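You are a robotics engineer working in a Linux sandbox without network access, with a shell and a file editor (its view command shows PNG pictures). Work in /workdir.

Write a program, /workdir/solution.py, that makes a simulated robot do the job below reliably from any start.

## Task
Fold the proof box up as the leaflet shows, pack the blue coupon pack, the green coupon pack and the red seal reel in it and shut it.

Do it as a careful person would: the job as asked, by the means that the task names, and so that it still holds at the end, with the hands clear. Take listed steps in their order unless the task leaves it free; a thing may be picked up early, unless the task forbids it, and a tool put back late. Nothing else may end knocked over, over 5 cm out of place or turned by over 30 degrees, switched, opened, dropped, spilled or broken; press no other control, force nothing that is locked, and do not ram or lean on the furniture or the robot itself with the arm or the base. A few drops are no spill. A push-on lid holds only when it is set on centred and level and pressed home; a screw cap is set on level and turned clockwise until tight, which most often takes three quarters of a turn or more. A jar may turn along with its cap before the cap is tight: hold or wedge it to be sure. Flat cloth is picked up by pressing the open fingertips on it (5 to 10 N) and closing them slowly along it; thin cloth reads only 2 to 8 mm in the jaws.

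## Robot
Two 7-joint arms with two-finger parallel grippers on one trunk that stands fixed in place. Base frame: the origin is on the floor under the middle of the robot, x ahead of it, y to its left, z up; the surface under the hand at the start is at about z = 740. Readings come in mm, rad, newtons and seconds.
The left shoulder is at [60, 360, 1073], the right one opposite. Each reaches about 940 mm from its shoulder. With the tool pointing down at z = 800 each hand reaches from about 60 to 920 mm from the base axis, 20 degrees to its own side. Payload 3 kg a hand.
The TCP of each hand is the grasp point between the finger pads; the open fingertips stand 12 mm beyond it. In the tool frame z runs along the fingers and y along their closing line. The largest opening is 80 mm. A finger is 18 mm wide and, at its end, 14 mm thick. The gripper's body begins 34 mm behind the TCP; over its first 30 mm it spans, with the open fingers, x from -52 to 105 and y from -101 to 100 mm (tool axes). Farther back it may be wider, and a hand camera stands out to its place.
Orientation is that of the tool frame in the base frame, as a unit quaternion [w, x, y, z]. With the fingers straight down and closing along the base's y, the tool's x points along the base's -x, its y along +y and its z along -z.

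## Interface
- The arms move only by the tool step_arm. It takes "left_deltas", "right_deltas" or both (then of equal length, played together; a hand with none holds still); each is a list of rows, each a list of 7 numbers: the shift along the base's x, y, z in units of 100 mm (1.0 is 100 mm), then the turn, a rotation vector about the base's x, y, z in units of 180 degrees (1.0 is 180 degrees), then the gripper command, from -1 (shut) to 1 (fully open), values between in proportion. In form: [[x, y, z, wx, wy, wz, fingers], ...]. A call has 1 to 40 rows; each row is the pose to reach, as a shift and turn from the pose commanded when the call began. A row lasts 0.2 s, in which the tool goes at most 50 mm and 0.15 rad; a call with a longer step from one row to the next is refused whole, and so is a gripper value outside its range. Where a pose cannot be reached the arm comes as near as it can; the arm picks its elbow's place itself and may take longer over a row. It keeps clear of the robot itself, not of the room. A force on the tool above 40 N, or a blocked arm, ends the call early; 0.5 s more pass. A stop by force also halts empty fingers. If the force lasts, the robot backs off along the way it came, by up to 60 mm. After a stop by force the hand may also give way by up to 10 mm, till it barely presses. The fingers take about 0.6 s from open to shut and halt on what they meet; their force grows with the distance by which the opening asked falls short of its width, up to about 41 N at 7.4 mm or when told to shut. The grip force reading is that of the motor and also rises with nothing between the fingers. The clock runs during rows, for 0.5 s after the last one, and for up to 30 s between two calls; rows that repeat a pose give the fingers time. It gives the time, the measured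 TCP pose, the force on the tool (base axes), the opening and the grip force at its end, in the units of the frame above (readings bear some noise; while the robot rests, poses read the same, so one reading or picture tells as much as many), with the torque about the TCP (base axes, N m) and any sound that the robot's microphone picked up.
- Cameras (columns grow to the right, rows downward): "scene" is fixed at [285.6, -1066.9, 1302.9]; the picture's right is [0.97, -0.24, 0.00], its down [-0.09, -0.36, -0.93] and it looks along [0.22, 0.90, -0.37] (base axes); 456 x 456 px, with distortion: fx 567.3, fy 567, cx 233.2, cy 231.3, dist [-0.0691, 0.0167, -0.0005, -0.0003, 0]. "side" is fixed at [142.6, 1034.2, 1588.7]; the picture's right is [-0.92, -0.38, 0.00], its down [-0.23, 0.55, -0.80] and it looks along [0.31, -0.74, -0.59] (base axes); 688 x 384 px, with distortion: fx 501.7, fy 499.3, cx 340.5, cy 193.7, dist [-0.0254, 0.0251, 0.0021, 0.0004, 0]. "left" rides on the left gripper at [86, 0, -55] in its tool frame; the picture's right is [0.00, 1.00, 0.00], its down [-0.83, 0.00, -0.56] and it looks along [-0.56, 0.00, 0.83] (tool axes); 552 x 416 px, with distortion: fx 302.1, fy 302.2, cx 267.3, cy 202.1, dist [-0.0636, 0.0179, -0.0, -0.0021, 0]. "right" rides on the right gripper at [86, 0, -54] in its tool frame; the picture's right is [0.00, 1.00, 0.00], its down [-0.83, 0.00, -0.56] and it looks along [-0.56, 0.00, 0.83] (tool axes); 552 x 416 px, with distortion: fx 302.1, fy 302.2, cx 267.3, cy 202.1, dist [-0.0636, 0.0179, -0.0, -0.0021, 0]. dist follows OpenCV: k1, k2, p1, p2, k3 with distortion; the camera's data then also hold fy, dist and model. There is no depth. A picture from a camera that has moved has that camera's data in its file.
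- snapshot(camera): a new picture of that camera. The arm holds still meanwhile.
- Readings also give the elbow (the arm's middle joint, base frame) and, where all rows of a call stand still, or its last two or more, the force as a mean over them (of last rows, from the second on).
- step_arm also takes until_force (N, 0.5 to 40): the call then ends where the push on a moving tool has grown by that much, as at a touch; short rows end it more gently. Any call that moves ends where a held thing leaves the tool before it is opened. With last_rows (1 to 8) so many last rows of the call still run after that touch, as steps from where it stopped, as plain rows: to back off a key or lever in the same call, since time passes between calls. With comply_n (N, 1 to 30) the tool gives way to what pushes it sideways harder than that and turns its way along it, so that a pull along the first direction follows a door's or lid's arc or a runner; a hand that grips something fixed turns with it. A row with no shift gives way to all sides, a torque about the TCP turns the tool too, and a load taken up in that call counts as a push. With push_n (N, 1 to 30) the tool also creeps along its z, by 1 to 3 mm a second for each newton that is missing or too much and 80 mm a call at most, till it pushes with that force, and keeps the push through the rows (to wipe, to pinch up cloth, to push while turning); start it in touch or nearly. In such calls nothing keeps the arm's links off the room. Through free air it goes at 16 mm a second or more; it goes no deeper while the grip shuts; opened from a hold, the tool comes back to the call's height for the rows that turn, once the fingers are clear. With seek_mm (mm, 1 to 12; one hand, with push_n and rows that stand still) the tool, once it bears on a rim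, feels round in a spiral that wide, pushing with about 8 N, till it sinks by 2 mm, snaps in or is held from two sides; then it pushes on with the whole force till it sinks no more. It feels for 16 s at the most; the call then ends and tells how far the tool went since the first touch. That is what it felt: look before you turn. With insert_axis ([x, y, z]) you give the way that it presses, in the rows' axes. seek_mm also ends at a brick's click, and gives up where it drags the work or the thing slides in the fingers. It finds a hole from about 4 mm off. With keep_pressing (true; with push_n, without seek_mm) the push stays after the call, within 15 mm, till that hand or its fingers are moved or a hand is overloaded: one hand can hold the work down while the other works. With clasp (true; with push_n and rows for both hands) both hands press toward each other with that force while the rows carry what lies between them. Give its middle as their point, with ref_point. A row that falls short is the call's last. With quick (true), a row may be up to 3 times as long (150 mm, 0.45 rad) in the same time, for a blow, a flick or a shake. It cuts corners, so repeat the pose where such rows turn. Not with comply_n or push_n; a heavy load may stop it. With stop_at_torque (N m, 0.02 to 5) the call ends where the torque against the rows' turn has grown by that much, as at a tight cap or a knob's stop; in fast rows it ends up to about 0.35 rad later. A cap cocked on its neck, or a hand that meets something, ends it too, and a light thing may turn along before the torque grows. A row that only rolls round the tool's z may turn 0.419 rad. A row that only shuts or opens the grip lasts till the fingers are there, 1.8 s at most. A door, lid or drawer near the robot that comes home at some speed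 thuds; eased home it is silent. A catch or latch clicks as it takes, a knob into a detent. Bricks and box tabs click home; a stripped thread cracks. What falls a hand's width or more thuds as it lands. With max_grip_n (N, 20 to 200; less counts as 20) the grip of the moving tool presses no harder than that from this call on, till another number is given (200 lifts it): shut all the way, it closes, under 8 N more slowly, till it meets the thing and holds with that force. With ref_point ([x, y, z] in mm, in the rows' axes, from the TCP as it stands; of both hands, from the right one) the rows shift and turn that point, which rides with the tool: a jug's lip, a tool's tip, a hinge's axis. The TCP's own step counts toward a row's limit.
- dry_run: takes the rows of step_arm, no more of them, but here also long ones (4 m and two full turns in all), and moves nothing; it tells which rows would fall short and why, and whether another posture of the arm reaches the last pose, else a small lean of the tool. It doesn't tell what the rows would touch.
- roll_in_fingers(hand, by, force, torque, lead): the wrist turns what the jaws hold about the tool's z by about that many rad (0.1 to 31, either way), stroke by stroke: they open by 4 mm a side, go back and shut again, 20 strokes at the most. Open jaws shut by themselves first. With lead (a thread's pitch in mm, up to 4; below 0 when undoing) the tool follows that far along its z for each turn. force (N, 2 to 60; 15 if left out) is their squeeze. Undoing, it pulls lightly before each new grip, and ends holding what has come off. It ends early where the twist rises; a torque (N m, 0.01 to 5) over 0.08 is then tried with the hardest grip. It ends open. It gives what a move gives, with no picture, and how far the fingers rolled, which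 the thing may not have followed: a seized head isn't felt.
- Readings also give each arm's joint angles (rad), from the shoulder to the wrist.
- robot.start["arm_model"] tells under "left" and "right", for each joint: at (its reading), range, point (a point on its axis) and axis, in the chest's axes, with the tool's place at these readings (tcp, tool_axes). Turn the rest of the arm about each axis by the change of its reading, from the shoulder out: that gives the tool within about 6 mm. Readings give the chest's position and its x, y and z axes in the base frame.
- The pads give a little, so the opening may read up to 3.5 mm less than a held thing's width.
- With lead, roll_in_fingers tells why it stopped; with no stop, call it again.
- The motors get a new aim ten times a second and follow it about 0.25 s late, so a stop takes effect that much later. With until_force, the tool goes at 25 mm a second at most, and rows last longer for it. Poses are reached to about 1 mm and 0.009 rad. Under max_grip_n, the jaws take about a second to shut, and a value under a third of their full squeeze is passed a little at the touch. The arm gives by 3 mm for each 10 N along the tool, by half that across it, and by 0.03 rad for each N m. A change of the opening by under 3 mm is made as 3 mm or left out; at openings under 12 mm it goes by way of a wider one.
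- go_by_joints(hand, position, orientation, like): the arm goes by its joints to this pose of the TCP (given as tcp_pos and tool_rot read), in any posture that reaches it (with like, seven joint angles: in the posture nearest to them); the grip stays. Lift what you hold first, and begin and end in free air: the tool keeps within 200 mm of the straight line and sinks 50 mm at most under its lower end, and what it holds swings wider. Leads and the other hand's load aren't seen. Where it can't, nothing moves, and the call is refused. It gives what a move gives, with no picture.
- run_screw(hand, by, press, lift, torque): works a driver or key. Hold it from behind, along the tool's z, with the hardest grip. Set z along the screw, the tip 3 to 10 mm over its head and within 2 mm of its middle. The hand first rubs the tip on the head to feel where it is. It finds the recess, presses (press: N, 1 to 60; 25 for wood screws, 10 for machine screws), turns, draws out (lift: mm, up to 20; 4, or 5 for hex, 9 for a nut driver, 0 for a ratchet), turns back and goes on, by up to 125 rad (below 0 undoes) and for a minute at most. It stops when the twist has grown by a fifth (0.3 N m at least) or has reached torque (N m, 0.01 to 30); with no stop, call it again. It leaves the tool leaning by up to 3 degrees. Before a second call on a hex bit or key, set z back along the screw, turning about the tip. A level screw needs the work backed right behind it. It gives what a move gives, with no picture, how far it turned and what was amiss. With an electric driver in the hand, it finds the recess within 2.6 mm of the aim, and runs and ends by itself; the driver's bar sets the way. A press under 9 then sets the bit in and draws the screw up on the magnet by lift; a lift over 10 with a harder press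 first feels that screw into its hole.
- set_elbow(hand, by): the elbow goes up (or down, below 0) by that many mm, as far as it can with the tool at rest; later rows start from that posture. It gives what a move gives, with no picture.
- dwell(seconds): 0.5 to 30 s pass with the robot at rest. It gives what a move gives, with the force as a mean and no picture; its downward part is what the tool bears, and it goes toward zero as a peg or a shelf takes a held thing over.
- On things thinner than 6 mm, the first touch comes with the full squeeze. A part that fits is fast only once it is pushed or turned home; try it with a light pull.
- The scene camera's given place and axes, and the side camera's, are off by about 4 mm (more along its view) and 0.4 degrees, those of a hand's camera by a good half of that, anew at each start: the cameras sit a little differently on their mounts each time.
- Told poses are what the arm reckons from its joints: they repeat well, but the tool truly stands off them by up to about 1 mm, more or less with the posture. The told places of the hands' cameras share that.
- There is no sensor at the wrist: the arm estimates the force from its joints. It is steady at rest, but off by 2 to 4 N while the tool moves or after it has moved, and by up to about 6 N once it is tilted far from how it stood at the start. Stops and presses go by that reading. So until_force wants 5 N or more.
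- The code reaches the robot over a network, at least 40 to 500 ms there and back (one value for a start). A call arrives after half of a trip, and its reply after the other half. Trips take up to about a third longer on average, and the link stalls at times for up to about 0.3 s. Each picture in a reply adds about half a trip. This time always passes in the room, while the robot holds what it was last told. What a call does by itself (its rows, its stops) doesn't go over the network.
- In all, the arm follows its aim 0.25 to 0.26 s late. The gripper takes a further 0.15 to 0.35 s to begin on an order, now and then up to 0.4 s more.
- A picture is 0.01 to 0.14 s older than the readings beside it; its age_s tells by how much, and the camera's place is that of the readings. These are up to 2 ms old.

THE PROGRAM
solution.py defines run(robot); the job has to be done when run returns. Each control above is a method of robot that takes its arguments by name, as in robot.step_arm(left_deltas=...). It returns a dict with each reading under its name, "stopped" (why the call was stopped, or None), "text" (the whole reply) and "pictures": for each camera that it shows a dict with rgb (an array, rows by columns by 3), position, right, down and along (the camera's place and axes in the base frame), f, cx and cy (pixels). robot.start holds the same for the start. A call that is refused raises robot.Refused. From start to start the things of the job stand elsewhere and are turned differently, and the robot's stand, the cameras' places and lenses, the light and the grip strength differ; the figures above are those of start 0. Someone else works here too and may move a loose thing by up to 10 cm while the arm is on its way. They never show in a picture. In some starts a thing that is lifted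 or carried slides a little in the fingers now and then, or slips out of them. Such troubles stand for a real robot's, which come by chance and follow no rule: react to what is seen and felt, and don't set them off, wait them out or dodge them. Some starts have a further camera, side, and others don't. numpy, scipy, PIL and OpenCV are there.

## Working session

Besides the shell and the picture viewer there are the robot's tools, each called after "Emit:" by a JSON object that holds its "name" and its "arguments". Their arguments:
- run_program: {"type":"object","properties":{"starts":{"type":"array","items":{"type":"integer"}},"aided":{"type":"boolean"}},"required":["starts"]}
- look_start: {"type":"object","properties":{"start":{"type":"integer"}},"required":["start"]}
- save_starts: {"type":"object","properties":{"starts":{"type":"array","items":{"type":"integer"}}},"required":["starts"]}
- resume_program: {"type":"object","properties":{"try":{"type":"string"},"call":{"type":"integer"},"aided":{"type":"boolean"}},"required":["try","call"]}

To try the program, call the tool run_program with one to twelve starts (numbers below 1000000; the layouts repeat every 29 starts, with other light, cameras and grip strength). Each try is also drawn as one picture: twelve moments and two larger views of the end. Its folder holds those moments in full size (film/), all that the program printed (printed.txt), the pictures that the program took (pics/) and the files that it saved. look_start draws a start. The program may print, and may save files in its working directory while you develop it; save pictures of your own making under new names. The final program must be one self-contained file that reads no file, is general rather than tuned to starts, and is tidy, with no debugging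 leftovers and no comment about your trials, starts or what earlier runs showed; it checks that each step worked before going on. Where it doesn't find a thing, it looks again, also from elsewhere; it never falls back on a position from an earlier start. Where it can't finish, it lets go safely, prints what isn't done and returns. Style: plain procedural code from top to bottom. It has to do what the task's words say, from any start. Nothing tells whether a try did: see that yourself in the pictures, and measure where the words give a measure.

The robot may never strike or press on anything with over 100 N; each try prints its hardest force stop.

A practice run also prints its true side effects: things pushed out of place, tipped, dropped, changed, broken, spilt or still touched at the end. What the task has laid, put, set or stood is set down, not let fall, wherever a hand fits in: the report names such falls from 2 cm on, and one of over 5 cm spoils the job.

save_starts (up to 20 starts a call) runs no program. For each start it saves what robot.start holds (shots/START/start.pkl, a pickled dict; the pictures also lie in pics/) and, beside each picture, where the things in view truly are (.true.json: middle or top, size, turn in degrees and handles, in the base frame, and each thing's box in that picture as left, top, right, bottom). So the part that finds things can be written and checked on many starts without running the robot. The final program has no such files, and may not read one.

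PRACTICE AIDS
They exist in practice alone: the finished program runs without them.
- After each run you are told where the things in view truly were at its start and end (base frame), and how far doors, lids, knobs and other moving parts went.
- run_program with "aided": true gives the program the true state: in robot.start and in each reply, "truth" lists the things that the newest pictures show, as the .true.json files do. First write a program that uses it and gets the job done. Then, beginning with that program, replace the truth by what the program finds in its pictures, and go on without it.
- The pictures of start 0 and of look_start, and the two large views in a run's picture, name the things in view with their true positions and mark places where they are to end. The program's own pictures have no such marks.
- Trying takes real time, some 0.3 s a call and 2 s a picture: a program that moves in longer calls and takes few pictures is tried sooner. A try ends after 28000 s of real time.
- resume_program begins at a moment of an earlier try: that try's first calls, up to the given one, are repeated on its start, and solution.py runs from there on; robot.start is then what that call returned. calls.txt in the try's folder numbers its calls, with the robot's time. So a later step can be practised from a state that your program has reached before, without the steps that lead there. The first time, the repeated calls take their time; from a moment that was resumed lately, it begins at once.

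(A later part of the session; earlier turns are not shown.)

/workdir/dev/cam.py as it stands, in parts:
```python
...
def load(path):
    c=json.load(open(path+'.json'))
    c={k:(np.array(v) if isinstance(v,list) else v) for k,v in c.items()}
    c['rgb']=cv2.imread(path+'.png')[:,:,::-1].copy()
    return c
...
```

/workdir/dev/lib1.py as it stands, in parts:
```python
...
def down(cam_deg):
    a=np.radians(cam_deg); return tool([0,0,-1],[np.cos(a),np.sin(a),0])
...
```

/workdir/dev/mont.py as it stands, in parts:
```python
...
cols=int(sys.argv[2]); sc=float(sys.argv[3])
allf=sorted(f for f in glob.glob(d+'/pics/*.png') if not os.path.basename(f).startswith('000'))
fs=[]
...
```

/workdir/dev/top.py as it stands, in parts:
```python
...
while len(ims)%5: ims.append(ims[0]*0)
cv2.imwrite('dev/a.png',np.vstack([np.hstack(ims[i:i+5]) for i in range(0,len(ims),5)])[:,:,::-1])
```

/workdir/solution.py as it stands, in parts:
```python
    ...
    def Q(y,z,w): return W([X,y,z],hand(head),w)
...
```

View /workdir/dev/b.png

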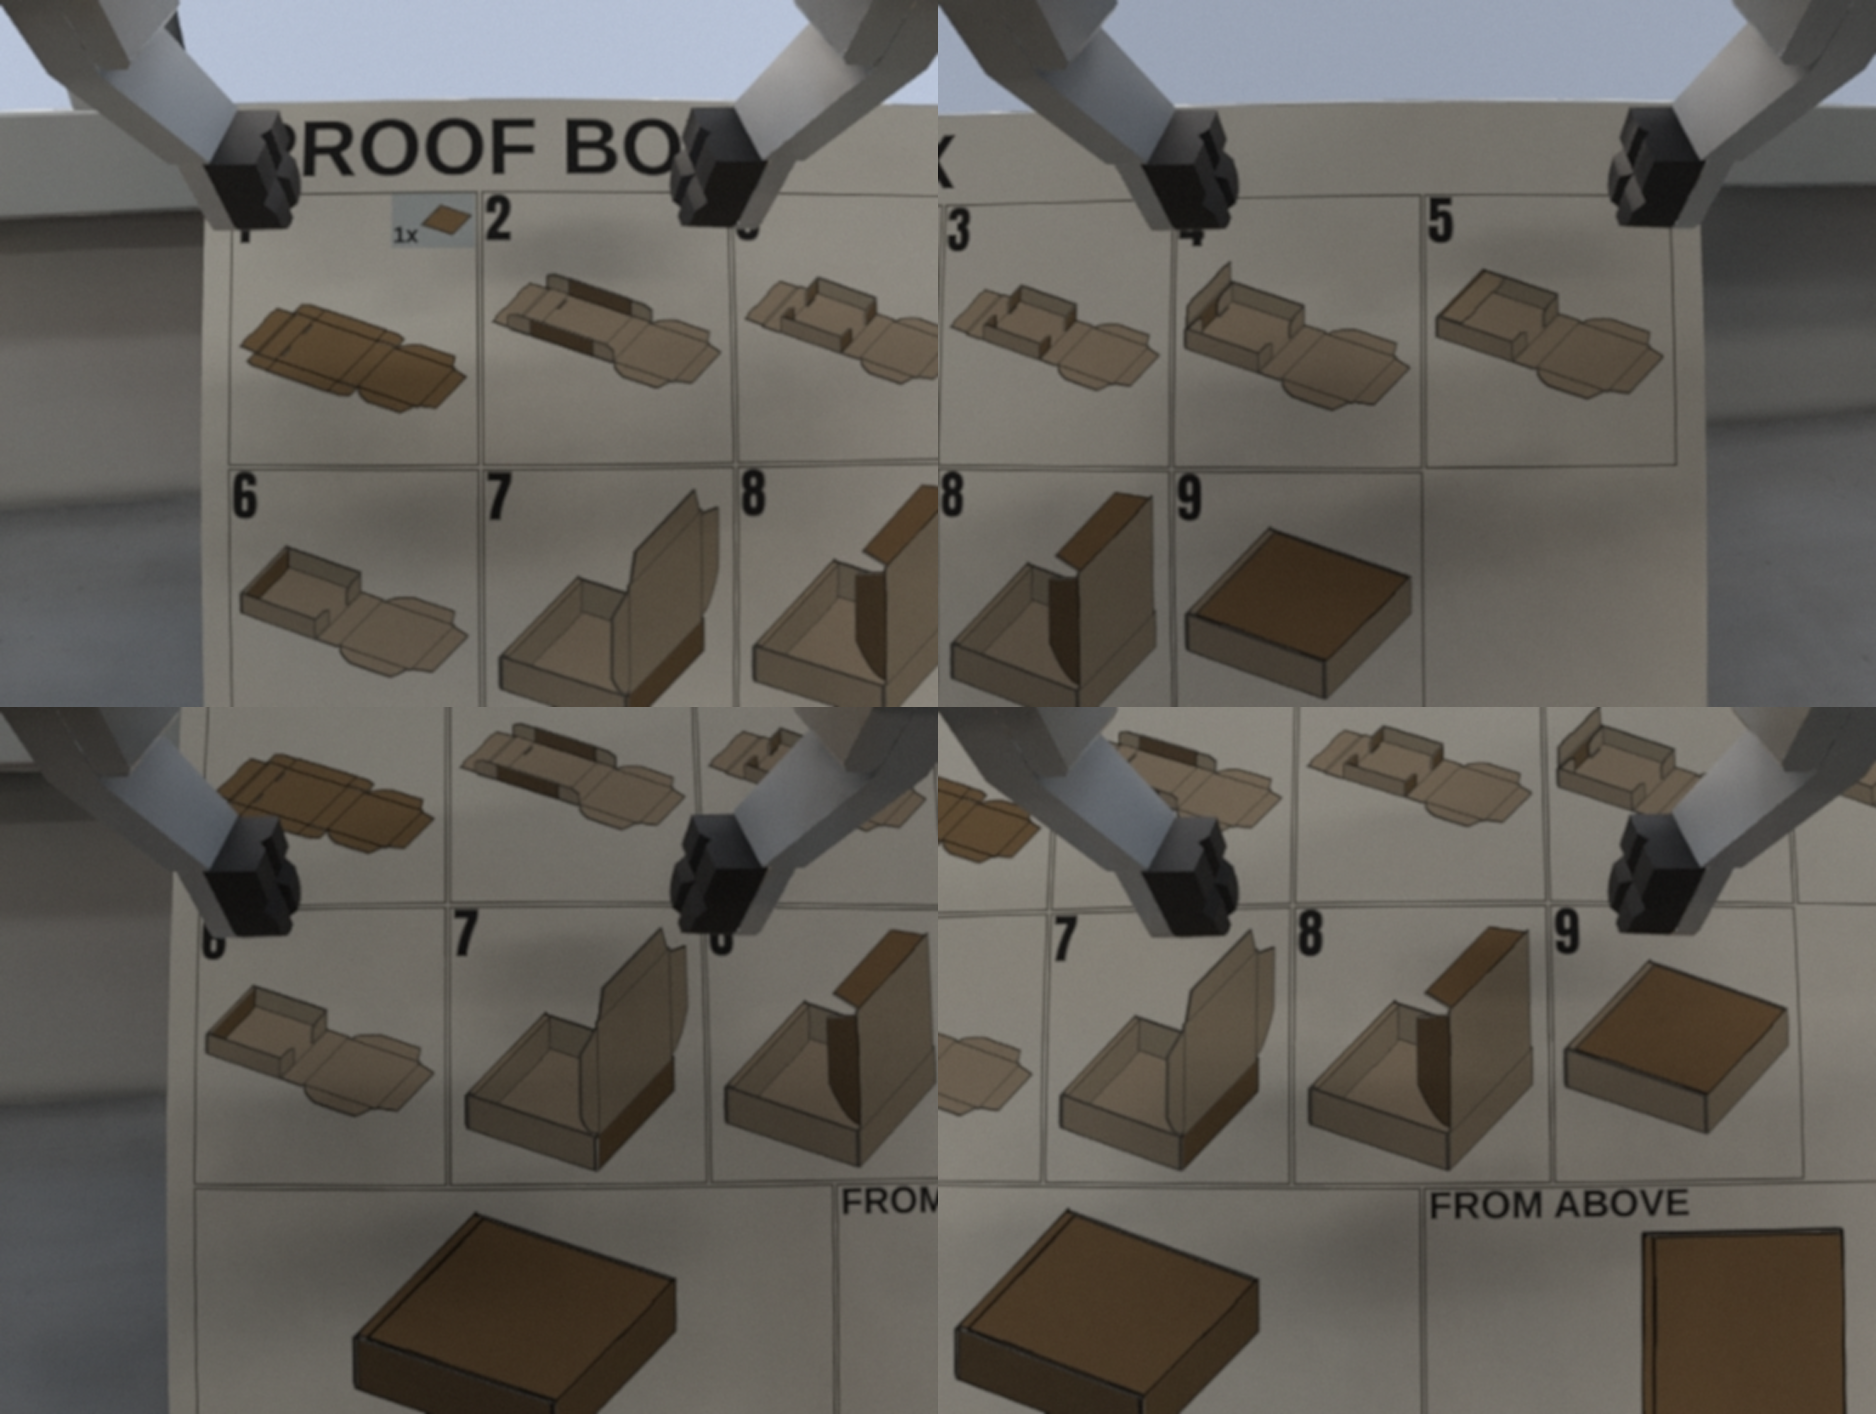

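View /workdir/dev/c.png

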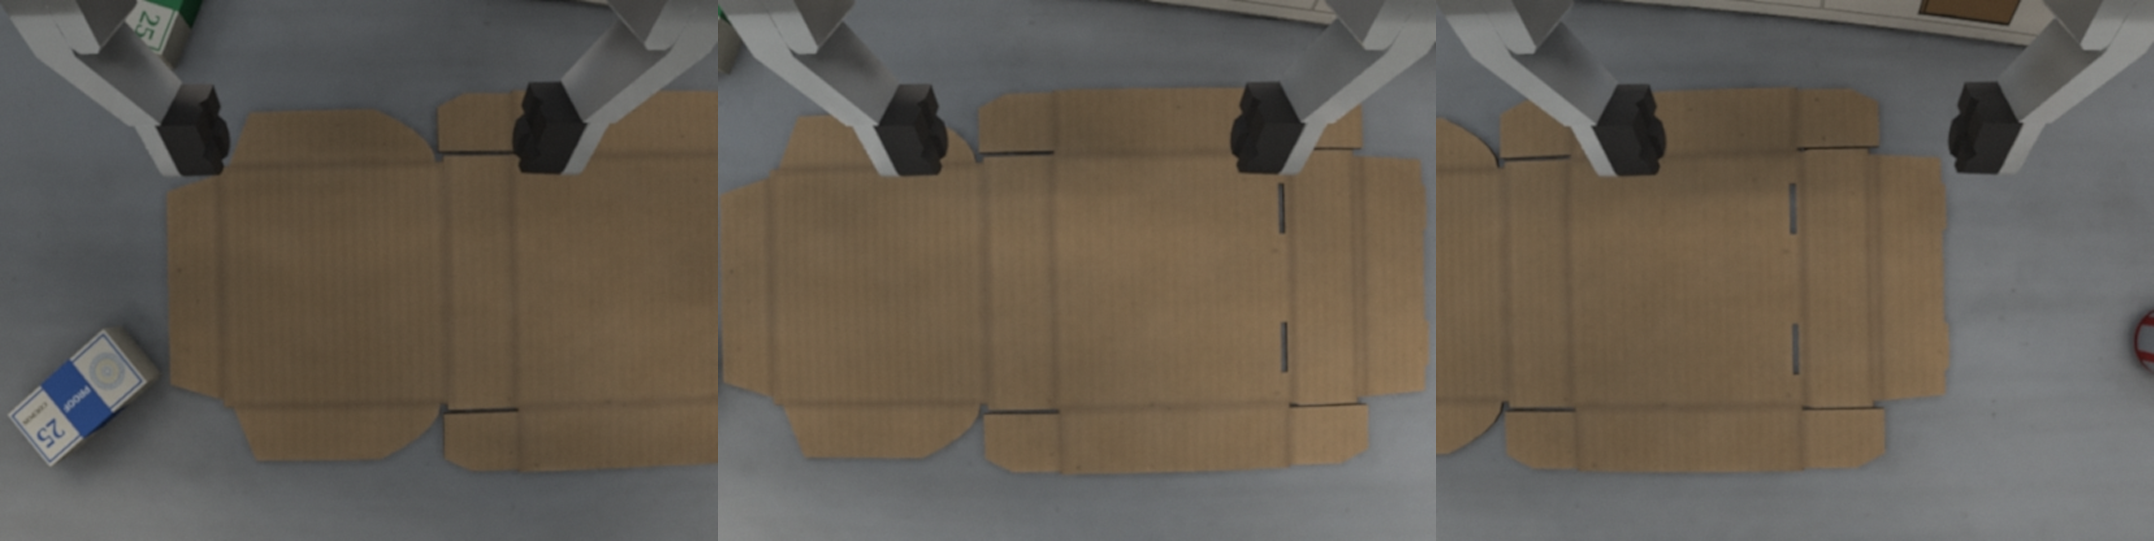

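```bash
cd /workdir; ls runs | tail -3; ls runs/052_start22 runs/052_start22/pics | head -30; tail -3 runs/035_start22/calls.txt; cat runs/052_start22/pics/$(ls runs/052_start22/pics | grep json | tail -1); python3 - <<'E'
import pickle
for s in range(0,29):
    d=pickle.load(open(f'shots/{s}/start.pkl','rb'))
    if s==0: print([k for k in d])
    from scipy.spatial.transform import Rotation as R
    import numpy as np
    o=[]
    for h in('left','right'):
        q=d[h+'_tool_rot']; m=R.from_quat([*q[1:],q[0]]).as_matrix()
        o.append((np.round(d[h+'_tcp_pos']).astype(int).tolist(), int(np.degrees(np.arctan2(m[1,0],m[0,0]))%360), int(np.degrees(np.arccos(-m[2,2])))))
    print(s,o,list(d['pictures']))
E
```

```text
051_start22
052_start22
053_start22
runs/052_start22:
calls.txt
film
film.png
pics
printed.txt
solution.py

runs/052_start22/pics:
339_left.json
339_left.png
357_left.json
357_left.png
360_left.json
360_left.png
366_right.json
366_right.png
369_right.json
369_right.png
372_right.json
372_right.png
374_right.json
374_right.png
376_right.json
376_right.png
378_right.json
378_right.png
380_right.json
380_right.png
382_right.json
158 283.4 s step_arm
159 284.8 s step_arm
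160 284.9 s snapshot
{"position": [69.1, 813.2, 1076.4], "right": [-0.8554, -0.518, 0.0], "down": [-0.1341, 0.2215, -0.9659], "along": [0.5004, -0.8262, -0.2589], "f": 493.3, "cx": 233.2, "cy": 231.3, "fy": 493.0, "dist": [-0.0691, 0.0167, -0.0005, -0.0003, 0], "model": "radial", "age_s": 0.053}['stopped', 'text', 'time', 'left_tcp_pos', 'left_tool_rot', 'left_force', 'left_ft_torque', 'left_width', 'left_grip_force', 'left_joint angles', 'left_elbow', 'right_tcp_pos', 'right_tool_rot', 'right_force', 'right_ft_torque', 'right_width', 'right_grip_force', 'right_joint angles', 'right_elbow', 'chest position', 'chest axes', 'pictures', 'arm_model']
0 [([479, 279, 972], 180, 0), ([613, -134, 1010], 180, 0)] ['scene', 'right', 'left', 'side']
1 [([527, 358, 1051], 179, 0), ([563, -130, 1057], 180, 0)] ['scene', 'right', 'left', 'side']
2 [([580, 126, 998], 180, 0), ([473, -328, 982], 180, 0)] ['scene', 'right', 'left', 'side']
3 [([560, 232, 1026], 180, 0), ([542, -137, 1060], 180, 0)] ['scene', 'right', 'left', 'side']
4 [([488, 158, 1056], 180, 0), ([552, -322, 1030], 180, 0)] ['scene', 'right', 'left', 'side']
5 [([556, 240, 1026], 180, 0), ([639, -251, 1058], 180, 0)] ['scene', 'right', 'left', 'side']
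6 [([580, 341, 1022], 180, 0), ([519, -203, 1007], 179, 0)] ['scene', 'right', 'left', 'side']
7 [([608, 171, 1052], 179, 0), ([567, -274, 1031], 180, 0)] ['scene', 'right', 'left', 'side']
8 [([622, 125, 996], 180, 0), ([447, -293, 1030], 180, 0)] ['scene', 'right', 'left', 'side']
9 [([516, 346, 976], 180, 0), ([525, -129, 1078], 180, 0)] ['scene', 'right', 'left', 'side']
10 [([496, 362, 1022], 180, 0), ([504, -106, 1007], 180, 0)] ['scene', 'right', 'left', 'side']
11 [([609, 263, 991], 180, 0), ([532, -237, 1007], 180, 0)] ['scene', 'right', 'left', 'side']
12 [([499, 191, 1059], 180, 0), ([534, -221, 985], 180, 0)] ['scene', 'right', 'left', 'side']
13 [([547, 398, 997], 180, 0), ([672, -151, 1059], 180, 0)] ['scene', 'right', 'left', 'side']
14 [([520, 361, 1031], 180, 0), ([662, -156, 1016], 180, 0)] ['scene', 'right', 'left', 'side']
15 [([483, 264, 1038], 180, 0), ([554, -184, 984], 179, 0)] ['scene', 'right', 'left', 'side']
16 [([666, 124, 1065], 180, 0), ([442, -306, 1034], 179, 0)] ['scene', 'right', 'left', 'side']
17 [([535, 310, 1009], 180, 0), ([504, -126, 1074], 180, 0)] ['scene', 'right', 'left', 'side']
18 [([545, 166, 975], 180, 0), ([510, -239, 1012], 180, 0)] ['scene', 'right', 'left', 'side']
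19 [([680, 120, 1041], 180, 0), ([571, -324, 1050], 180, 0)] ['scene', 'right', 'left', 'side']
20 [([600, 172, 998], 180, 0), ([424, -311, 983], 179, 0)] ['scene', 'right', 'left', 'side']
21 [([577, 155, 995], 180, 0), ([478, -300, 977], 180, 0)] ['scene', 'right', 'left', 'side']
22 [([484, 225, 1059], 180, 0), ([608, -268, 996], 180, 0)] ['scene', 'right', 'left', 'side']
23 [([494, 284, 1062], 180, 0), ([475, -216, 1074], 180, 0)] ['scene', 'right', 'left', 'side']
24 [([512, 433, 1081], 180, 0), ([597, -174, 1046], 180, 0)] ['scene', 'right', 'left', 'side']
25 [([608, 342, 1060], 179, 0), ([617, -175, 1064], 180, 0)] ['scene', 'right', 'left', 'side']
26 [([563, 289, 1045], 180, 0), ([585, -163, 979], 180, 0)] ['scene', 'right', 'left', 'side']
27 [([629, 298, 1054], 180, 0), ([562, -137, 1041], 180, 0)] ['scene', 'right', 'left', 'side']
28 [([520, 286, 1056], 180, 0), ([580, -216, 1076], 180, 0)] ['scene', 'right', 'left', 'side']
```

```bash
mkdir -p /workdir/src; cd /workdir; cat > src/p1_motion.py <<'E'
"""Folds the proof box from its flat blank, packs the coupon packs and the reel in it and shuts it.

Work frame: the base frame, moved up to the table top and mirrored if need be so that the
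blank's lid lies to the left. Box frame: origin in the middle of the box's bottom, Y toward
the lid, X away from the robot. Lengths are in mm, angles in degrees, forces in newtons.
A pose is (TCP position, tool axes, opening) in the work frame.
"""
from types import SimpleNamespace

import cv2
import numpy as np
from scipy.optimize import least_squares
from scipy.spatial.transform import Rotation

TABLE_Z = 740.0
UP = np.array([0.0, 0.0, 1.0])
LEFT, RIGHT = "left", "right"
TIP = (0, 0, 12)
CAMERA = (86, 0, -55)

S = SimpleNamespace()


class Trouble(Exception):
    """A step did not go as it should."""


# ---------------------------------------------------------------- frames

def toward(angle):
    return np.array([np.cos(np.radians(angle)), np.sin(np.radians(angle)), 0.0])


def turn(axis, angle):
    return Rotation.from_rotvec(np.asarray(axis, float) * np.radians(angle)).as_matrix()


def cos_sin(angle):
    return np.cos(np.radians(angle)), np.sin(np.radians(angle))


def tool(heading, lean_to=0, lean=0):
    """Fingers down, camera toward `heading`, the hand's body leaning toward `lean_to`."""
    x = toward(heading)
    return turn(toward(lean_to + 90), lean) @ np.column_stack([x, np.cross(-UP, x), -UP])


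def on_table(point, axes, width, at=TIP):
    """The pose that puts the tool's point `at` on a point of the work frame."""
    return np.asarray(point, float) - axes @ np.asarray(at, float), axes, width


def from_box(points, box=None):
    x, y, yaw = S.box if box is None else box
    return np.asarray(points, float) @ turn(UP, yaw).T + [x, y, 0]


def to_box(points, box=None):
    x, y, yaw = S.box if box is None else box
    return (np.asarray(points, float) - [x, y, 0]) @ turn(UP, yaw)


def on_box(point, axes, width, at=TIP):
    """As on_table, with the point and the axes given in the box frame."""
    return on_table(from_box(point), turn(UP, S.box[2]) @ axes, width, at)


def arm(hand):
    """The real arm behind a hand of the work frame."""
    return hand if S.mirror[1] > 0 else {LEFT: RIGHT, RIGHT: LEFT}[hand]


def measured(hand):
    w, x, y, z = S.reply[arm(hand) + "_tool_rot"]
    axes = Rotation.from_quat([x, y, z, w]).as_matrix() * np.outer(S.mirror, S.mirror)
    return (np.array(S.reply[arm(hand) + "_tcp_pos"]) - UP * TABLE_Z) * S.mirror, axes


def force(hand):
    return np.array(S.reply[arm(hand) + "_force"]) * S.mirror


def opening(hand):
    return S.reply[arm(hand) + "_width"]


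def tip(hand, at=TIP):
    """Where a point of the tool is, in the box frame."""
    position, axes = measured(hand)
    return to_box(position + axes @ np.asarray(at, float))


def resync(hand):
    S.aim[hand] = (*measured(hand), S.aim[hand][2])


def shifted(hand, shift=(0, 0, 0), width=None):
    """The hand's present aim, shifted along the box's axes."""
    position, axes, now = S.aim[hand]
    return position + turn(UP, S.box[2]) @ np.asarray(shift, float), axes, now if width is None else width


def set_mirror(sign):
    widths = {arm(hand): S.aim[hand][2] for hand in S.aim}
    S.mirror = np.array([1.0, sign, 1.0])
    S.aim = {hand: (*measured(hand), widths[arm(hand)]) for hand in S.aim}


# ---------------------------------------------------------------- moves

def rows_along(ways, step, swing):
    """Cuts each hand's way into rows, so that the hands pass their waypoints together."""
    count = max(len(way) for way in ways.values())
    ways = {hand: [S.aim[hand]] + way + way[-1:] * (count - len(way)) for hand, way in ways.items()}
    rows = {hand: [] for hand in ways}
    for i in range(count):
        turns = {hand: Rotation.from_matrix(way[i + 1][1] @ way[i][1].T).as_rotvec() for hand, way in ways.items()}
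        parts = max(max(np.linalg.norm(way[i + 1][0] - way[i][0]) / step, np.linalg.norm(turns[hand]) / swing)
                    for hand, way in ways.items())
        parts = max(1, int(np.ceil(parts - 1e-6)))
        for hand, way in ways.items():
            (p0, axes, w0), (p1, _, w1) = way[i], way[i + 1]
            for t in np.arange(1, parts + 1) / parts:
                turned = Rotation.from_rotvec(turns[hand] * t).as_matrix() @ axes
                rows[hand].append((p0 + (p1 - p0) * t, turned, w0 + (w1 - w0) * t))
    return rows


def row_for(hand, pose):
    position, axes, width = pose
    spin = Rotation.from_matrix(axes @ S.aim[hand][1].T).as_rotvec() * S.mirror * S.mirror[1]
    grip = np.clip(width / 40 - 1, -1, 1)
    return [float(v) for v in (*((position - S.aim[hand][0]) * S.mirror / 100), *(spin / np.pi), grip)]


def move(ways, step=40, swing=0.14, **options):
    """Plays the ways of one or both hands. Tells whether a touch that was asked for ended it."""
    rows = rows_along(ways, step, swing)
    for first in range(0, max(map(len, rows.values())), 40):
        part = {hand: poses[first:first + 40] for hand, poses in rows.items()}
        deltas = {arm(hand) + "_deltas": [row_for(hand, pose) for pose in poses] for hand, poses in part.items()}
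        try:
            S.reply = S.robot.step_arm(**deltas, **options)
        except S.robot.Refused as refusal:
            raise Trouble(f"a move was refused: {refusal}")
        stopped, short = S.reply["stopped"], "out of reach" in S.reply["text"]
        S.clicks += S.reply["text"].count("click")
        for hand, poses in part.items():
            S.aim[hand] = poses[-1]
            if stopped or short or "push_n" in options:
                resync(hand)
        if stopped and "as much as was asked" in stopped:
            return True
        if stopped or short:
            raise Trouble(stopped or "a pose is out of reach")
    return False


def go(hand, *poses, **options):
    return move({hand: list(poses)}, **options)


def touch(hand, pose, push=6, step=1.5):
    return go(hand, pose, until_force=push, step=step)


def wait(seconds):
    S.reply = S.robot.dwell(seconds=seconds)


def grip(hand, width, **options):
    go(hand, *[shifted(hand, width=width)] * 3, **options)


def press(hand):
    """Bears down on what the hand touches, and keeps doing so while the other hand works."""
    go(hand, *[shifted(hand)] * 3, push_n=22, keep_pressing=True, insert_axis=[0, 0, -1])


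def let_up(hand, back=0):
    """Ends a press."""
    go(hand, shifted(hand, (0, back, 17)), step=5)
    resync(hand)


def rise(hand, height):
    go(hand, shifted(hand, UP * max(0, height - tip(hand)[2])))


def viewpoint(point, heading, lean, width=80):
    """The pose with the hand's camera at a point; at a lean of 34 it looks straight down."""
    return on_table(point, tool(heading, heading + 180, lean), width, CAMERA)


def begin(robot):
    S.robot, S.reply, S.mirror = robot, robot.start, np.ones(3)
    if "left_tcp_pos" not in S.reply:
        wait(0.5)
    S.aim = {hand: (*measured(hand), min(80, opening(hand))) for hand in (LEFT, RIGHT)}
    S.box, S.clicks = np.zeros(3), 0
    S.mount = {LEFT: np.zeros(6), RIGHT: np.zeros(6)}
E
cat > src/dbg.py <<'E'

# ---------------------------------------------------------------- DEBUG (not part of the final file)
import pickle, traceback, sys
np.set_printoptions(suppress=True, precision=1, linewidth=150)
D = SimpleNamespace(T={}, n=0, log=[], seen=set(), calls=0)
def _caller():
    names=[f.name for f in traceback.extract_stack() if f.filename==__file__ and not f.name.startswith('_') and f.name not in('run','move','go','touch','step_arm','snapshot','dwell','<module>','<lambda>','<listcomp>','<dictcomp>','attempt')]
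    return '/'.join(names[-3:])
class _Proxy:
    def __init__(s, robot): s.r=robot; s.start=robot.start; s.Refused=robot.Refused; s._note(robot.start)
    def _note(s, r):
        if r.get('truth'):
            D.seen=set()
            for t in r['truth']:
                n=t['name'].replace('proof box ',''); D.T[n]=t; D.seen.add(n)
    def __getattr__(s, name):
        def call(**kw):
            r=getattr(s.r,name)(**kw); s._note(r); D.calls+=1
            if name=='snapshot':
                D.n+=1
                pic={k:v for k,v in r['pictures'][kw['camera']].items() if k!='rgb'}
                D.log.append(dict(call=D.calls,cam=kw['camera'],pic=pic,truth=r.get('truth'),who=_caller(),mirror=S.mirror[1],box=np.array(S.box),angles=dict(getattr(S,'angles',{})),
                                  reply={k:v for k,v in S.reply.items() if k not in('pictures','truth','text','arm_model')}))
                pickle.dump(D.log,open('log.pkl','wb'))
            elif name=='step_arm':
                extra=[l for l in r['text'].split('\n') if not l.startswith(('time','left_','right_','chest','stopped','left joints','right joints','stops so far','truth'))]
                bad='out of reach' in r['text'] or (r['stopped'] and 'as much' not in r['stopped'])
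                if bad or any('thud' in l or 'click' in l for l in extra):
                    print(f"  #{D.calls} [{r['time']:.0f}] {_caller()}", (r['stopped'] or '')[:100], *[l[:160] for l in extra], *[(h[0],np.array(r[h+'_tcp_pos']).round().tolist(),r[h+'_force']) for h in ('left','right') if h+'_deltas' in kw])
            return r
        return call
_PIV={'right side':(91.5,0),'left side':(-91.5,0),'front wall':(0,-86.5),'back wall':(0,86.5)}
def _truebox():
    T={n:D.T[n] for n in D.seen}; m=S.mirror[1]
    P=[(0,0)] if 'proof box' in T else []; Q=[T['proof box']['centre'][:2]] if P else []
    for n in _PIV:
        if n in T: P.append(_PIV[n]); Q.append(T[n]['pivot'][:2])
    if 'lid' in T and abs(T.get('back wall',{'now':9})['now'])<3: P.append((0,134.5)); Q.append(T['lid']['pivot'][:2])
    if 'lid flap' in T and abs(T['lid flap']['pivot'][2]-741.5)<8: P.append((0,297.7)); Q.append(T['lid flap']['pivot'][:2])
    if len(P)<3: return None
    P=np.array(P,float)@[1,1j]; Q=np.array(Q,float)@[1,1j]
    e=np.sum((Q-Q.mean())*np.conj(P-P.mean())); e/=abs(e); o=Q.mean()-e*P.mean(); yaw=np.degrees(np.angle(e))
    if m<0: yaw=(180-yaw+180)%360-180
    return np.array([o.real,o.imag*m,yaw])
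def _state():
    return ' '.join((''.join(x[0] for x in k.split()) if k!='lid' else k)+'=%d'%round(t['now']) for k,t in sorted(D.T.items()) if 'now' in t and k in D.seen and abs(t['now'])>0.6)
_begin=begin
def begin(robot): _begin(_Proxy(robot))
E
cat > src/t1.py <<'E'
def run(robot):
    begin(robot)
    for x,y,z,lean in ((400,200,450,28),(380,340,430,5)):
        move({LEFT:[viewpoint((x,y,z),180,lean)]*2,RIGHT:[viewpoint((x,-y,z),180,lean)]*2})
        for h in (LEFT,RIGHT): S.robot.snapshot(camera=h)
    for w in (0,26,46,60):
        grip(LEFT,w); S.robot.snapshot(camera=LEFT)
E
cat src/p1_motion.py src/dbg.py src/t1.py > solution.py
```

```text
(no output)
```

Emit:
{"name": "run_program", "arguments": {"starts": [23,27,10], "aided": true}}

```text
start 23: the program ran to its end; ended at 17 s after 14 calls; force stops 0; side effects: none; picture: runs/054_start23/film.png
truly, at the start (base frame, mm): proof box middle [379.0, -131.0, 741.0], turned -10.0 degrees; blue coupon pack middle [337.0, 336.0, 750.0], turned -132.0 degrees; proof box inside top [380.0, -129.0, 743.0], turned -10.0 degrees; green coupon pack middle [329.0, 477.0, 750.0], turned -114.0 degrees; red seal reel middle [490.0, -344.0, 751.0], turned -74.0 degrees; proof box right front ear middle [474.0, -261.0, 741.0], turned to -0.0 degrees (shut 90.0, open 0.0); leaflet middle [682.0, 134.0, 873.0], turned -83.0 degrees; proof box right side middle [493.0, -150.0, 741.0], turned to 0.0 degrees (shut 90.0, open 0.0); proof box lid flap middle [433.0, 182.0, 741.0], turned to 0.0 degrees (shut 90.0, open 0.0); proof box front wall middle [361.0, -240.0, 741.0], turned to -0.0 degrees (shut 90.0, open 0.0); proof box wall top middle [356.0, -267.0, 741.0], turned to -0.0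 degrees (shut 90.0, open 0.0); proof box inner wall middle [352.0, -293.0, 741.0], turned to 0.0 degrees (shut 90.0, open 0.0); proof box right back ear middle [512.0, -41.0, 741.0], turned to 0.0 degrees (shut 90.0, open 0.0); proof box lid middle [416.0, 83.0, 741.0], turned to 0.0 degrees (shut 90.0, open 0.0); proof box right lid wing middle [521.0, 68.0, 741.0], turned to 0.0 degrees (shut 90.0, open 0.0); proof box back wall middle [398.0, -21.0, 741.0], turned to -0.0 degrees (shut 90.0, open 0.0)
truly, at the end (base frame, mm): proof box middle [379.0, -131.0, 741.0], turned -10.0 degrees; blue coupon pack middle [337.0, 336.0, 750.0], turned -132.0 degrees; proof box inside top [380.0, -129.0, 743.0], turned -10.0 degrees; green coupon pack middle [329.0, 477.0, 750.0], turned -114.0 degrees; red seal reel middle [490.0, -344.0, 751.0], turned -74.0 degrees; proof box right front ear middle [474.0, -261.0, 741.0], turned to -0.0 degrees (shut 90.0, open 0.0); proof box inner wall middle [352.0, -293.0, 741.0], turned to 0.0 degrees (shut 90.0, open 0.0); proof box wall top middle [356.0, -267.0, 741.0], turned to -0.0 degrees (shut 90.0, open 0.0); proof box front wall middle [361.0, -240.0, 741.0], turned to -0.0 degrees (shut 90.0, open 0.0); proof box lid flap middle [433.0, 182.0, 741.0], turned to 0.0 degrees (shut 90.0, open 0.0); leaflet middle [682.0, 134.0, 873.0], turned -83.0 degrees; proof box right side middle [493.0, -150.0, 741.0], turned to 0.0 degrees (shut 90.0, open 0.0); proof box left front ear middle [247.0, -222.0, 741.0], turned to -0.0 degrees (shut 90.0, open 0.0)
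truly, parts that move: proof box right front ear turns from 90 (shut) to 0 (open) degrees: -0 at the start, -0 to -0 on the way, -0 at the end; proof box right side turns from 90 (shut) to 0 (open) degrees: 0 at the start, 0 to 0 on the way, 0 at the end; proof box lid flap turns from 90 (shut) to 0 (open) degrees: 0 at the start, 0 to 0 on the way, 0 at the end; proof box front wall turns from 90 (shut) to 0 (open) degrees: -0 at the start, -0 to -0 on the way, -0 at the end; proof box wall top turns from 90 (shut) to 0 (open) degrees: -0 at the start, -0 to -0 on the way, -0 at the end; proof box inner wall turns from 90 (shut) to 0 (open) degrees: 0 at the start, 0 to 0 on the way, 0 at the end; proof box right back ear turns from 90 (shut) to 0 (open) degrees: 0 at the start, 0 to 0 on the way, 0 at the end; proof box lid turns from 90 (shut) to 0 (open) degrees: 0 at the start, 0 to 0 on the way, 0 at the end

start 27: the program ran to its end; ended at 13 s after 14 calls; force stops 0; side effects: none; picture: runs/054_start27/film.png
truly, at the start (base frame, mm): proof box middle [614.0, -26.0, 741.0], turned 50.0 degrees; blue coupon pack middle [736.0, 325.0, 750.0], turned -136.0 degrees; proof box inside top [612.0, -25.0, 743.0], turned 50.0 degrees; green coupon pack middle [519.0, 465.0, 750.0], turned 172.0 degrees; red seal reel middle [598.0, -354.0, 751.0], turned 96.0 degrees; proof box left side middle [539.0, -115.0, 741.0], turned to 0.0 degrees (shut 90.0, open 0.0); proof box left front ear middle [626.0, -187.0, 741.0], turned to -0.0 degrees (shut 90.0, open 0.0); proof box left back ear middle [455.0, -44.0, 741.0], turned to 0.0 degrees (shut 90.0, open 0.0); proof box front wall middle [699.0, -98.0, 741.0], turned to -0.0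 degrees (shut 90.0, open 0.0); proof box wall top middle [720.0, -115.0, 741.0], turned to -0.0 degrees (shut 90.0, open 0.0); proof box inner wall middle [740.0, -133.0, 741.0], turned to 0.0 degrees (shut 90.0, open 0.0); proof box right lid wing middle [513.0, 195.0, 741.0], turned to 0.0 degrees (shut 90.0, open 0.0); proof box back wall middle [529.0, 45.0, 741.0], turned to -0.0 degrees (shut 90.0, open 0.0); proof box right back ear middle [603.0, 133.0, 741.0], turned to 0.0 degrees (shut 90.0, open 0.0); proof box right side middle [688.0, 62.0, 741.0], turned to 0.0 degrees (shut 90.0, open 0.0); proof box right front ear middle [774.0, -10.0, 741.0], turned to -0.0 degrees (shut 90.0, open 0.0)
truly, at the end (base frame, mm): proof box middle [614.0, -26.0, 741.0], turned 50.0 degrees; blue coupon pack middle [736.0, 325.0, 750.0], turned -136.0 degrees; proof box inside top [612.0, -25.0, 743.0], turned 50.0 degrees; green coupon pack middle [519.0, 465.0, 750.0], turned 172.0 degrees; red seal reel middle [598.0, -354.0, 751.0], turned 96.0 degrees; proof box right lid wing middle [513.0, 195.0, 741.0], turned to 0.0 degrees (shut 90.0, open 0.0); proof box lid flap middle [371.0, 177.0, 741.0], turned to 0.0 degrees (shut 90.0, open 0.0); proof box left front ear middle [626.0, -187.0, 741.0], turned to -0.0 degrees (shut 90.0, open 0.0); proof box lid middle [448.0, 112.0, 741.0], turned to -0.0 degrees (shut 90.0, open 0.0); proof box left side middle [539.0, -115.0, 741.0], turned to 0.0 degrees (shut 90.0, open 0.0); proof box right back ear middle [603.0, 133.0, 741.0], turned to 0.0 degrees (shut 90.0, open 0.0)
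truly, parts that move: proof box left side turns from 90 (shut) to 0 (open) degrees: 0 at the start, 0 to 0 on the way, 0 at the end; proof box left front ear turns from 90 (shut) to 0 (open) degrees: -0 at the start, -0 to -0 on the way, -0 at the end; proof box left back ear turns from 90 (shut) to 0 (open) degrees: 0 at the start, 0 to 0 on the way, 0 at the end; proof box front wall turns from 90 (shut) to 0 (open) degrees: -0 at the start, -0 to -0 on the way, -0 at the end; proof box wall top turns from 90 (shut) to 0 (open) degrees: -0 at the start, -0 to -0 on the way, -0 at the end; proof box inner wall turns from 90 (shut) to 0 (open) degrees: 0 at the start, 0 to 0 on the way, 0 at the end; proof box right lid wing turns from 90 (shut) to 0 (open) degrees: 0 at the start, 0 to 0 on the way, 0 at the end; proof box back wall turns from 90 (shut) to 0 (open) degrees: -0 at the start, -0 to -0 on the way, -0 at the end

start 10: the program ran to its end; ended at 15 s after 14 calls; force stops 0; side effects: none; picture: runs/054_start10/film.png
truly, at the start (base frame, mm): proof box middle [547.0, 122.0, 741.0], turned -171.0 degrees; blue coupon pack middle [454.0, 400.0, 750.0], turned -104.0 degrees; proof box inside top [547.0, 120.0, 743.0], turned -171.0 degrees; green coupon pack middle [602.0, 393.0, 750.0], turned -20.0 degrees; red seal reel middle [532.0, -312.0, 751.0], turned 80.0 degrees; proof box right lid wing middle [475.0, -111.0, 741.0], turned to 0.0 degrees (shut 90.0, open 0.0); proof box lid middle [579.0, -92.0, 741.0], turned to 0.0 degrees (shut 90.0, open 0.0); proof box right back ear middle [449.0, -5.0, 741.0], turned to 0.0 degrees (shut 90.0, open 0.0); proof box inner wall middle [522.0, 285.0, 741.0], turned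 to 0.0 degrees (shut 90.0, open 0.0); proof box lid flap middle [594.0, -192.0, 741.0], turned to 0.0 degrees (shut 90.0, open 0.0); proof box back wall middle [563.0, 12.0, 741.0], turned to -0.0 degrees (shut 90.0, open 0.0); proof box wall top middle [526.0, 258.0, 741.0], turned to -0.0 degrees (shut 90.0, open 0.0); proof box front wall middle [530.0, 231.0, 741.0], turned to -0.0 degrees (shut 90.0, open 0.0); proof box left lid wing middle [684.0, -80.0, 741.0], turned to 0.0 degrees (shut 90.0, open 0.0); proof box right front ear middle [416.0, 215.0, 741.0], turned to -0.0 degrees (shut 90.0, open 0.0); proof box left front ear middle [644.0, 250.0, 741.0], turned to -0.0 degrees (shut 90.0, open 0.0)
truly, at the end (base frame, mm): proof box middle [547.0, 122.0, 741.0], turned -171.0 degrees; blue coupon pack middle [454.0, 400.0, 750.0], turned -104.0 degrees; proof box inside top [547.0, 120.0, 743.0], turned -171.0 degrees; green coupon pack middle [602.0, 393.0, 750.0], turned -20.0 degrees; red seal reel middle [532.0, -312.0, 751.0], turned 80.0 degrees; proof box inner wall middle [522.0, 285.0, 741.0], turned to 0.0 degrees (shut 90.0, open 0.0); proof box wall top middle [526.0, 258.0, 741.0], turned to -0.0 degrees (shut 90.0, open 0.0); proof box front wall middle [530.0, 231.0, 741.0], turned to -0.0 degrees (shut 90.0, open 0.0); proof box right front ear middle [416.0, 215.0, 741.0], turned to -0.0 degrees (shut 90.0, open 0.0); proof box lid flap middle [594.0, -192.0, 741.0], turned to 0.0 degrees (shut 90.0, open 0.0); proof box left front ear middle [644.0, 250.0, 741.0], turned to -0.0 degrees (shut 90.0, open 0.0); proof box right lid wing middle [475.0, -111.0, 741.0], turned to 0.0 degrees (shut 90.0, open 0.0); proof box right side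 middle [432.0, 104.0, 741.0], turned to 0.0 degrees (shut 90.0, open 0.0)
truly, parts that move: proof box right lid wing turns from 90 (shut) to 0 (open) degrees: 0 at the start, 0 to 0 on the way, 0 at the end; proof box lid turns from 90 (shut) to 0 (open) degrees: 0 at the start, 0 to 0 on the way, 0 at the end; proof box right back ear turns from 90 (shut) to 0 (open) degrees: 0 at the start, 0 to 0 on the way, 0 at the end; proof box inner wall turns from 90 (shut) to 0 (open) degrees: 0 at the start, 0 to 0 on the way, 0 at the end; proof box lid flap turns from 90 (shut) to 0 (open) degrees: 0 at the start, 0 to 0 on the way, 0 at the end; proof box back wall turns from 90 (shut) to 0 (open) degrees: -0 at the start, -0 to -0 on the way, -0 at the end; proof box wall top turns from 90 (shut) to 0 (open) degrees: -0 at the start, -0 to -0 on the way, -0 at the end; proof box front wall turns from 90 (shut) to 0 (open) degrees: -0 at the start, -0 to -0 on the way, -0 at the end
```

```bash
cd /workdir; cat > dev/m.py <<'E'
import sys,glob,cv2,numpy as np,os
# usage: m.py cols scale spec...   spec = RUN[_start]:idx,a-b,...
cols=int(sys.argv[1]); sc=float(sys.argv[2]); fs=[]
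for spec in sys.argv[3:]:
    r,idx=spec.split(':')
    if r=='last': ds=sorted(glob.glob('runs/*'))[-1:]
    elif '_' in r: a,b=r.split('_'); ds=glob.glob(f'runs/{int(a):03d}_start{b}')
    else: ds=sorted(glob.glob(f'runs/{int(r):03d}_*'))
    for d in ds:
        allf=sorted((f for f in glob.glob(d+'/pics/*.png') if not os.path.basename(f).startswith('000')),key=lambda f:int(os.path.basename(f).split('_')[0]))
        for a in idx.split(','):
            if a[0]=='c': fs+=glob.glob(d+f'/pics/{int(a[1:]):03d}_*.png')
            elif a[0]=='f': fs.append(sorted(glob.glob(d+'/film/*'))[int(a[1:])])
            elif '..' in a: i,j=a.split('..'); fs+=allf[int(i) if i else None:int(j) if j else None]
            else: fs.append(allf[int(a)])
ims=[]
for f in fs:
    im=cv2.imread(f)
    if '_left' in f or '_right' in f: im=im[::-1,::-1]
    im=np.clip(im*min(2.0,125/max(1,np.median(im))),0,255).astype(np.uint8)
    im=cv2.resize(im,None,fx=sc,fy=sc,interpolation=cv2.INTER_CUBIC if sc>1 else cv2.INTER_AREA)
    cv2.putText(im,f.split('/')[1].split('start')[1]+':'+os.path.basename(f)[:-4],(4,16),0,0.5,(0,255,255),2); ims.append(im)
H=max(i.shape[0] for i in ims); Wd=max(i.shape[1] for i in ims)
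rows=(len(ims)+cols-1)//cols
o=np.zeros((rows*H,cols*Wd,3),np.uint8)
for k,i in enumerate(ims): o[k//cols*H:k//cols*H+i.shape[0],k%cols*Wd:k%cols*Wd+i.shape[1]]=i
cv2.imwrite('dev/a.png',o); print(o.shape,len(ims))
E
python3 dev/m.py 4 0.85 54:0..4; ls runs/054_start23; cat runs/054_start23/printed.txt
```

```text
(1062, 1876, 3) 12
calls.txt
film
film.png
log.pkl
pics
printed.txt
solution.py
```

View /workdir/dev/a.png

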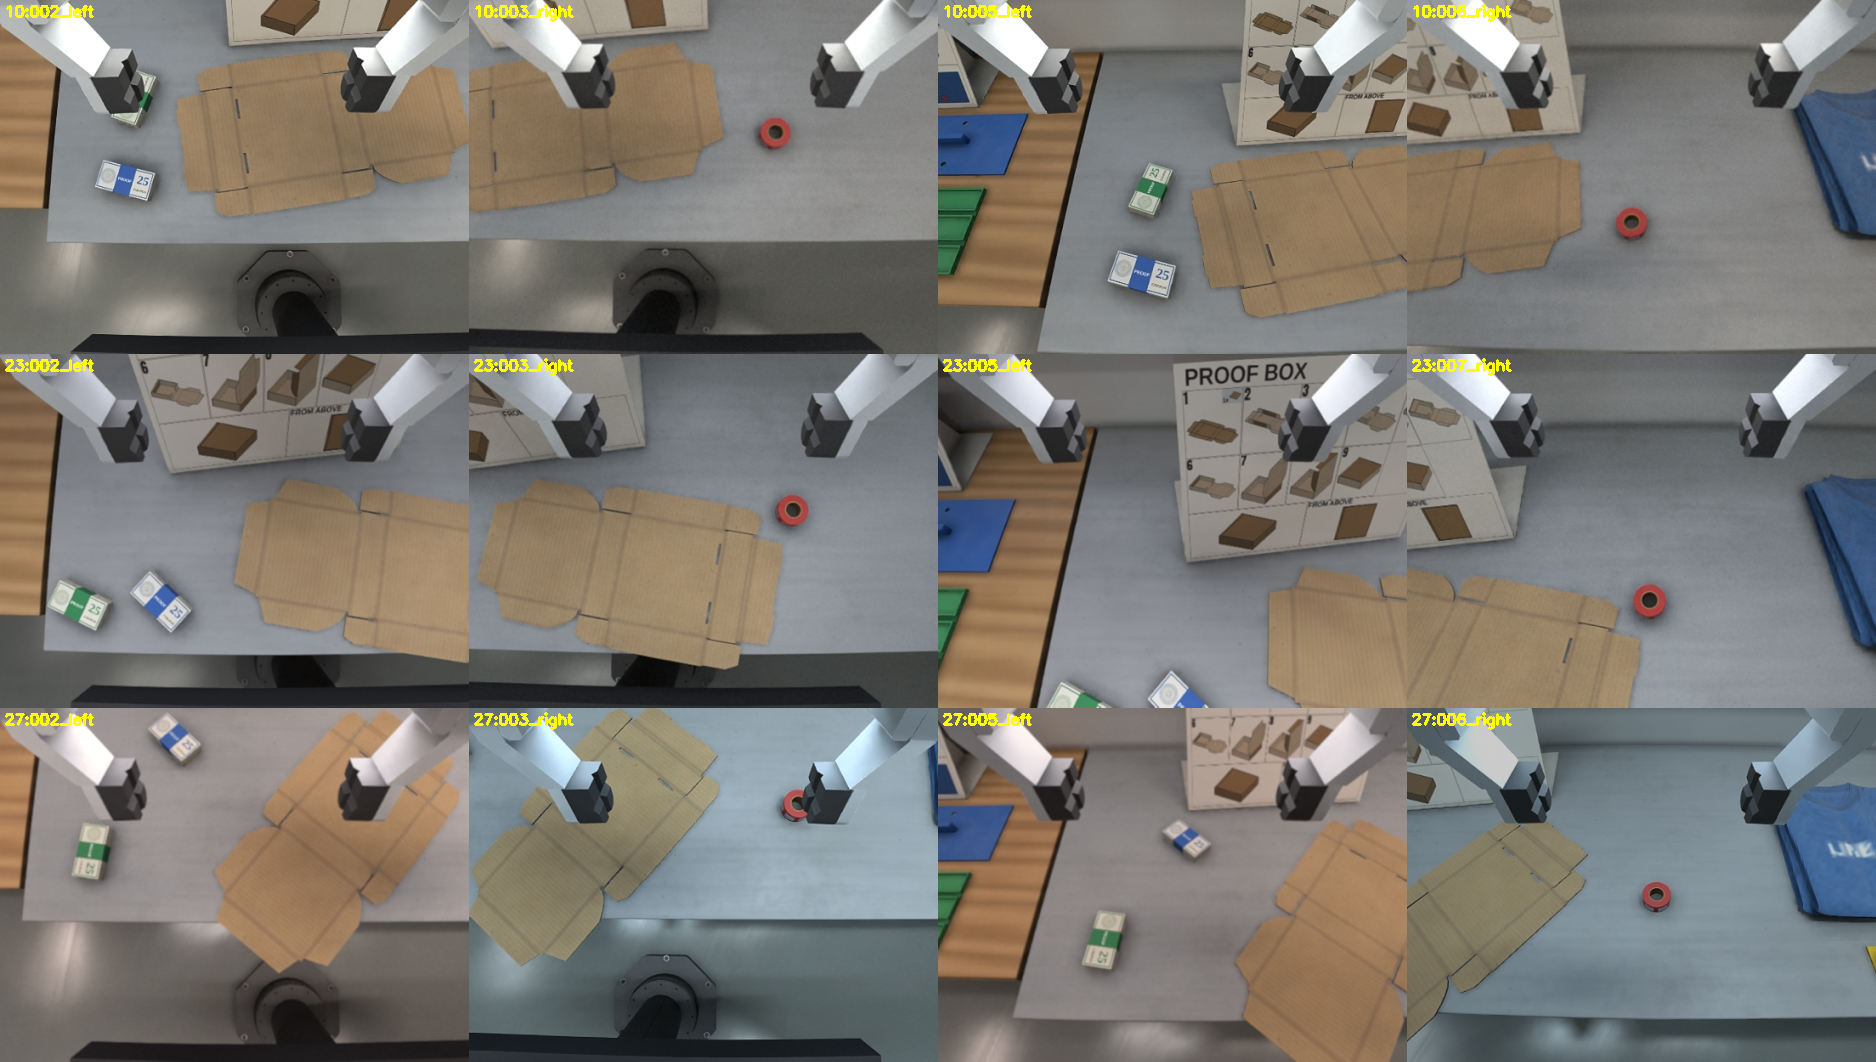

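```bash
cd /workdir; cat > dev/v1.py <<'E'
import sys,glob,cv2,numpy as np
sys.path.insert(0,'dev'); import cam
def grey(rgb):
    f=cv2.blur(rgb[:300].astype(np.float32),(5,5))+2
    a=np.log(f[...,0]/f[...,1]).ravel(); b=np.log(f[...,2]/f[...,1]).ravel()
    H,xe,ye=np.histogram2d(a,b,bins=100,range=[[-.5,.5]]*2)
    H=cv2.GaussianBlur(H,(0,0),1.5); i,j=np.unravel_index(H.argmax(),H.shape)
    return np.array([np.exp(xe[i]+.005),1,np.exp(ye[j]+.005)])
ims=[]
for s in (10,23,27):
    fs=sorted(glob.glob(f'runs/054_start{s}/pics/*.png')); fs=[f for f in fs if '/000' not in f][:4]
    for f in fs:
        c=cam.load(f[:-4]); g=grey(c['rgb']); print(f,g.round(3))
        x=cv2.GaussianBlur(c['rgb'].astype(np.float32),(0,0),1.5)/g+2
        k=np.log(x[...,0]/x[...,2])
        ims.append(cv2.applyColorMap(np.clip((k+0.2)*255,0,255).astype(np.uint8),cv2.COLORMAP_TURBO)[::-1,::-1])
o=np.vstack([np.hstack(ims[i*4:i*4+4]) for i in range(3)])
cv2.imwrite('dev/a.png',cv2.resize(o,None,fx=.7,fy=.7,interpolation=cv2.INTER_AREA))
E
python3 dev/v1.py
```

```text
runs/054_start10/pics/002_left.png [1.005 1.    0.928]
runs/054_start10/pics/003_right.png [0.995 1.    0.995]
runs/054_start10/pics/005_left.png [0.975 1.    1.015]
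runs/054_start10/pics/006_right.png [0.995 1.    0.995]
runs/054_start23/pics/002_left.png [0.975 1.    1.046]
runs/054_start23/pics/003_right.png [0.956 1.    1.036]
runs/054_start23/pics/005_left.png [0.975 1.    1.036]
runs/054_start23/pics/007_right.png [0.956 1.    1.036]
runs/054_start27/pics/002_left.png [1.057 1.    0.946]
runs/054_start27/pics/003_right.png [0.891 1.    1.057]
runs/054_start27/pics/005_left.png [1.046 1.    0.995]
runs/054_start27/pics/006_right.png [0.891 1.    1.057]
```

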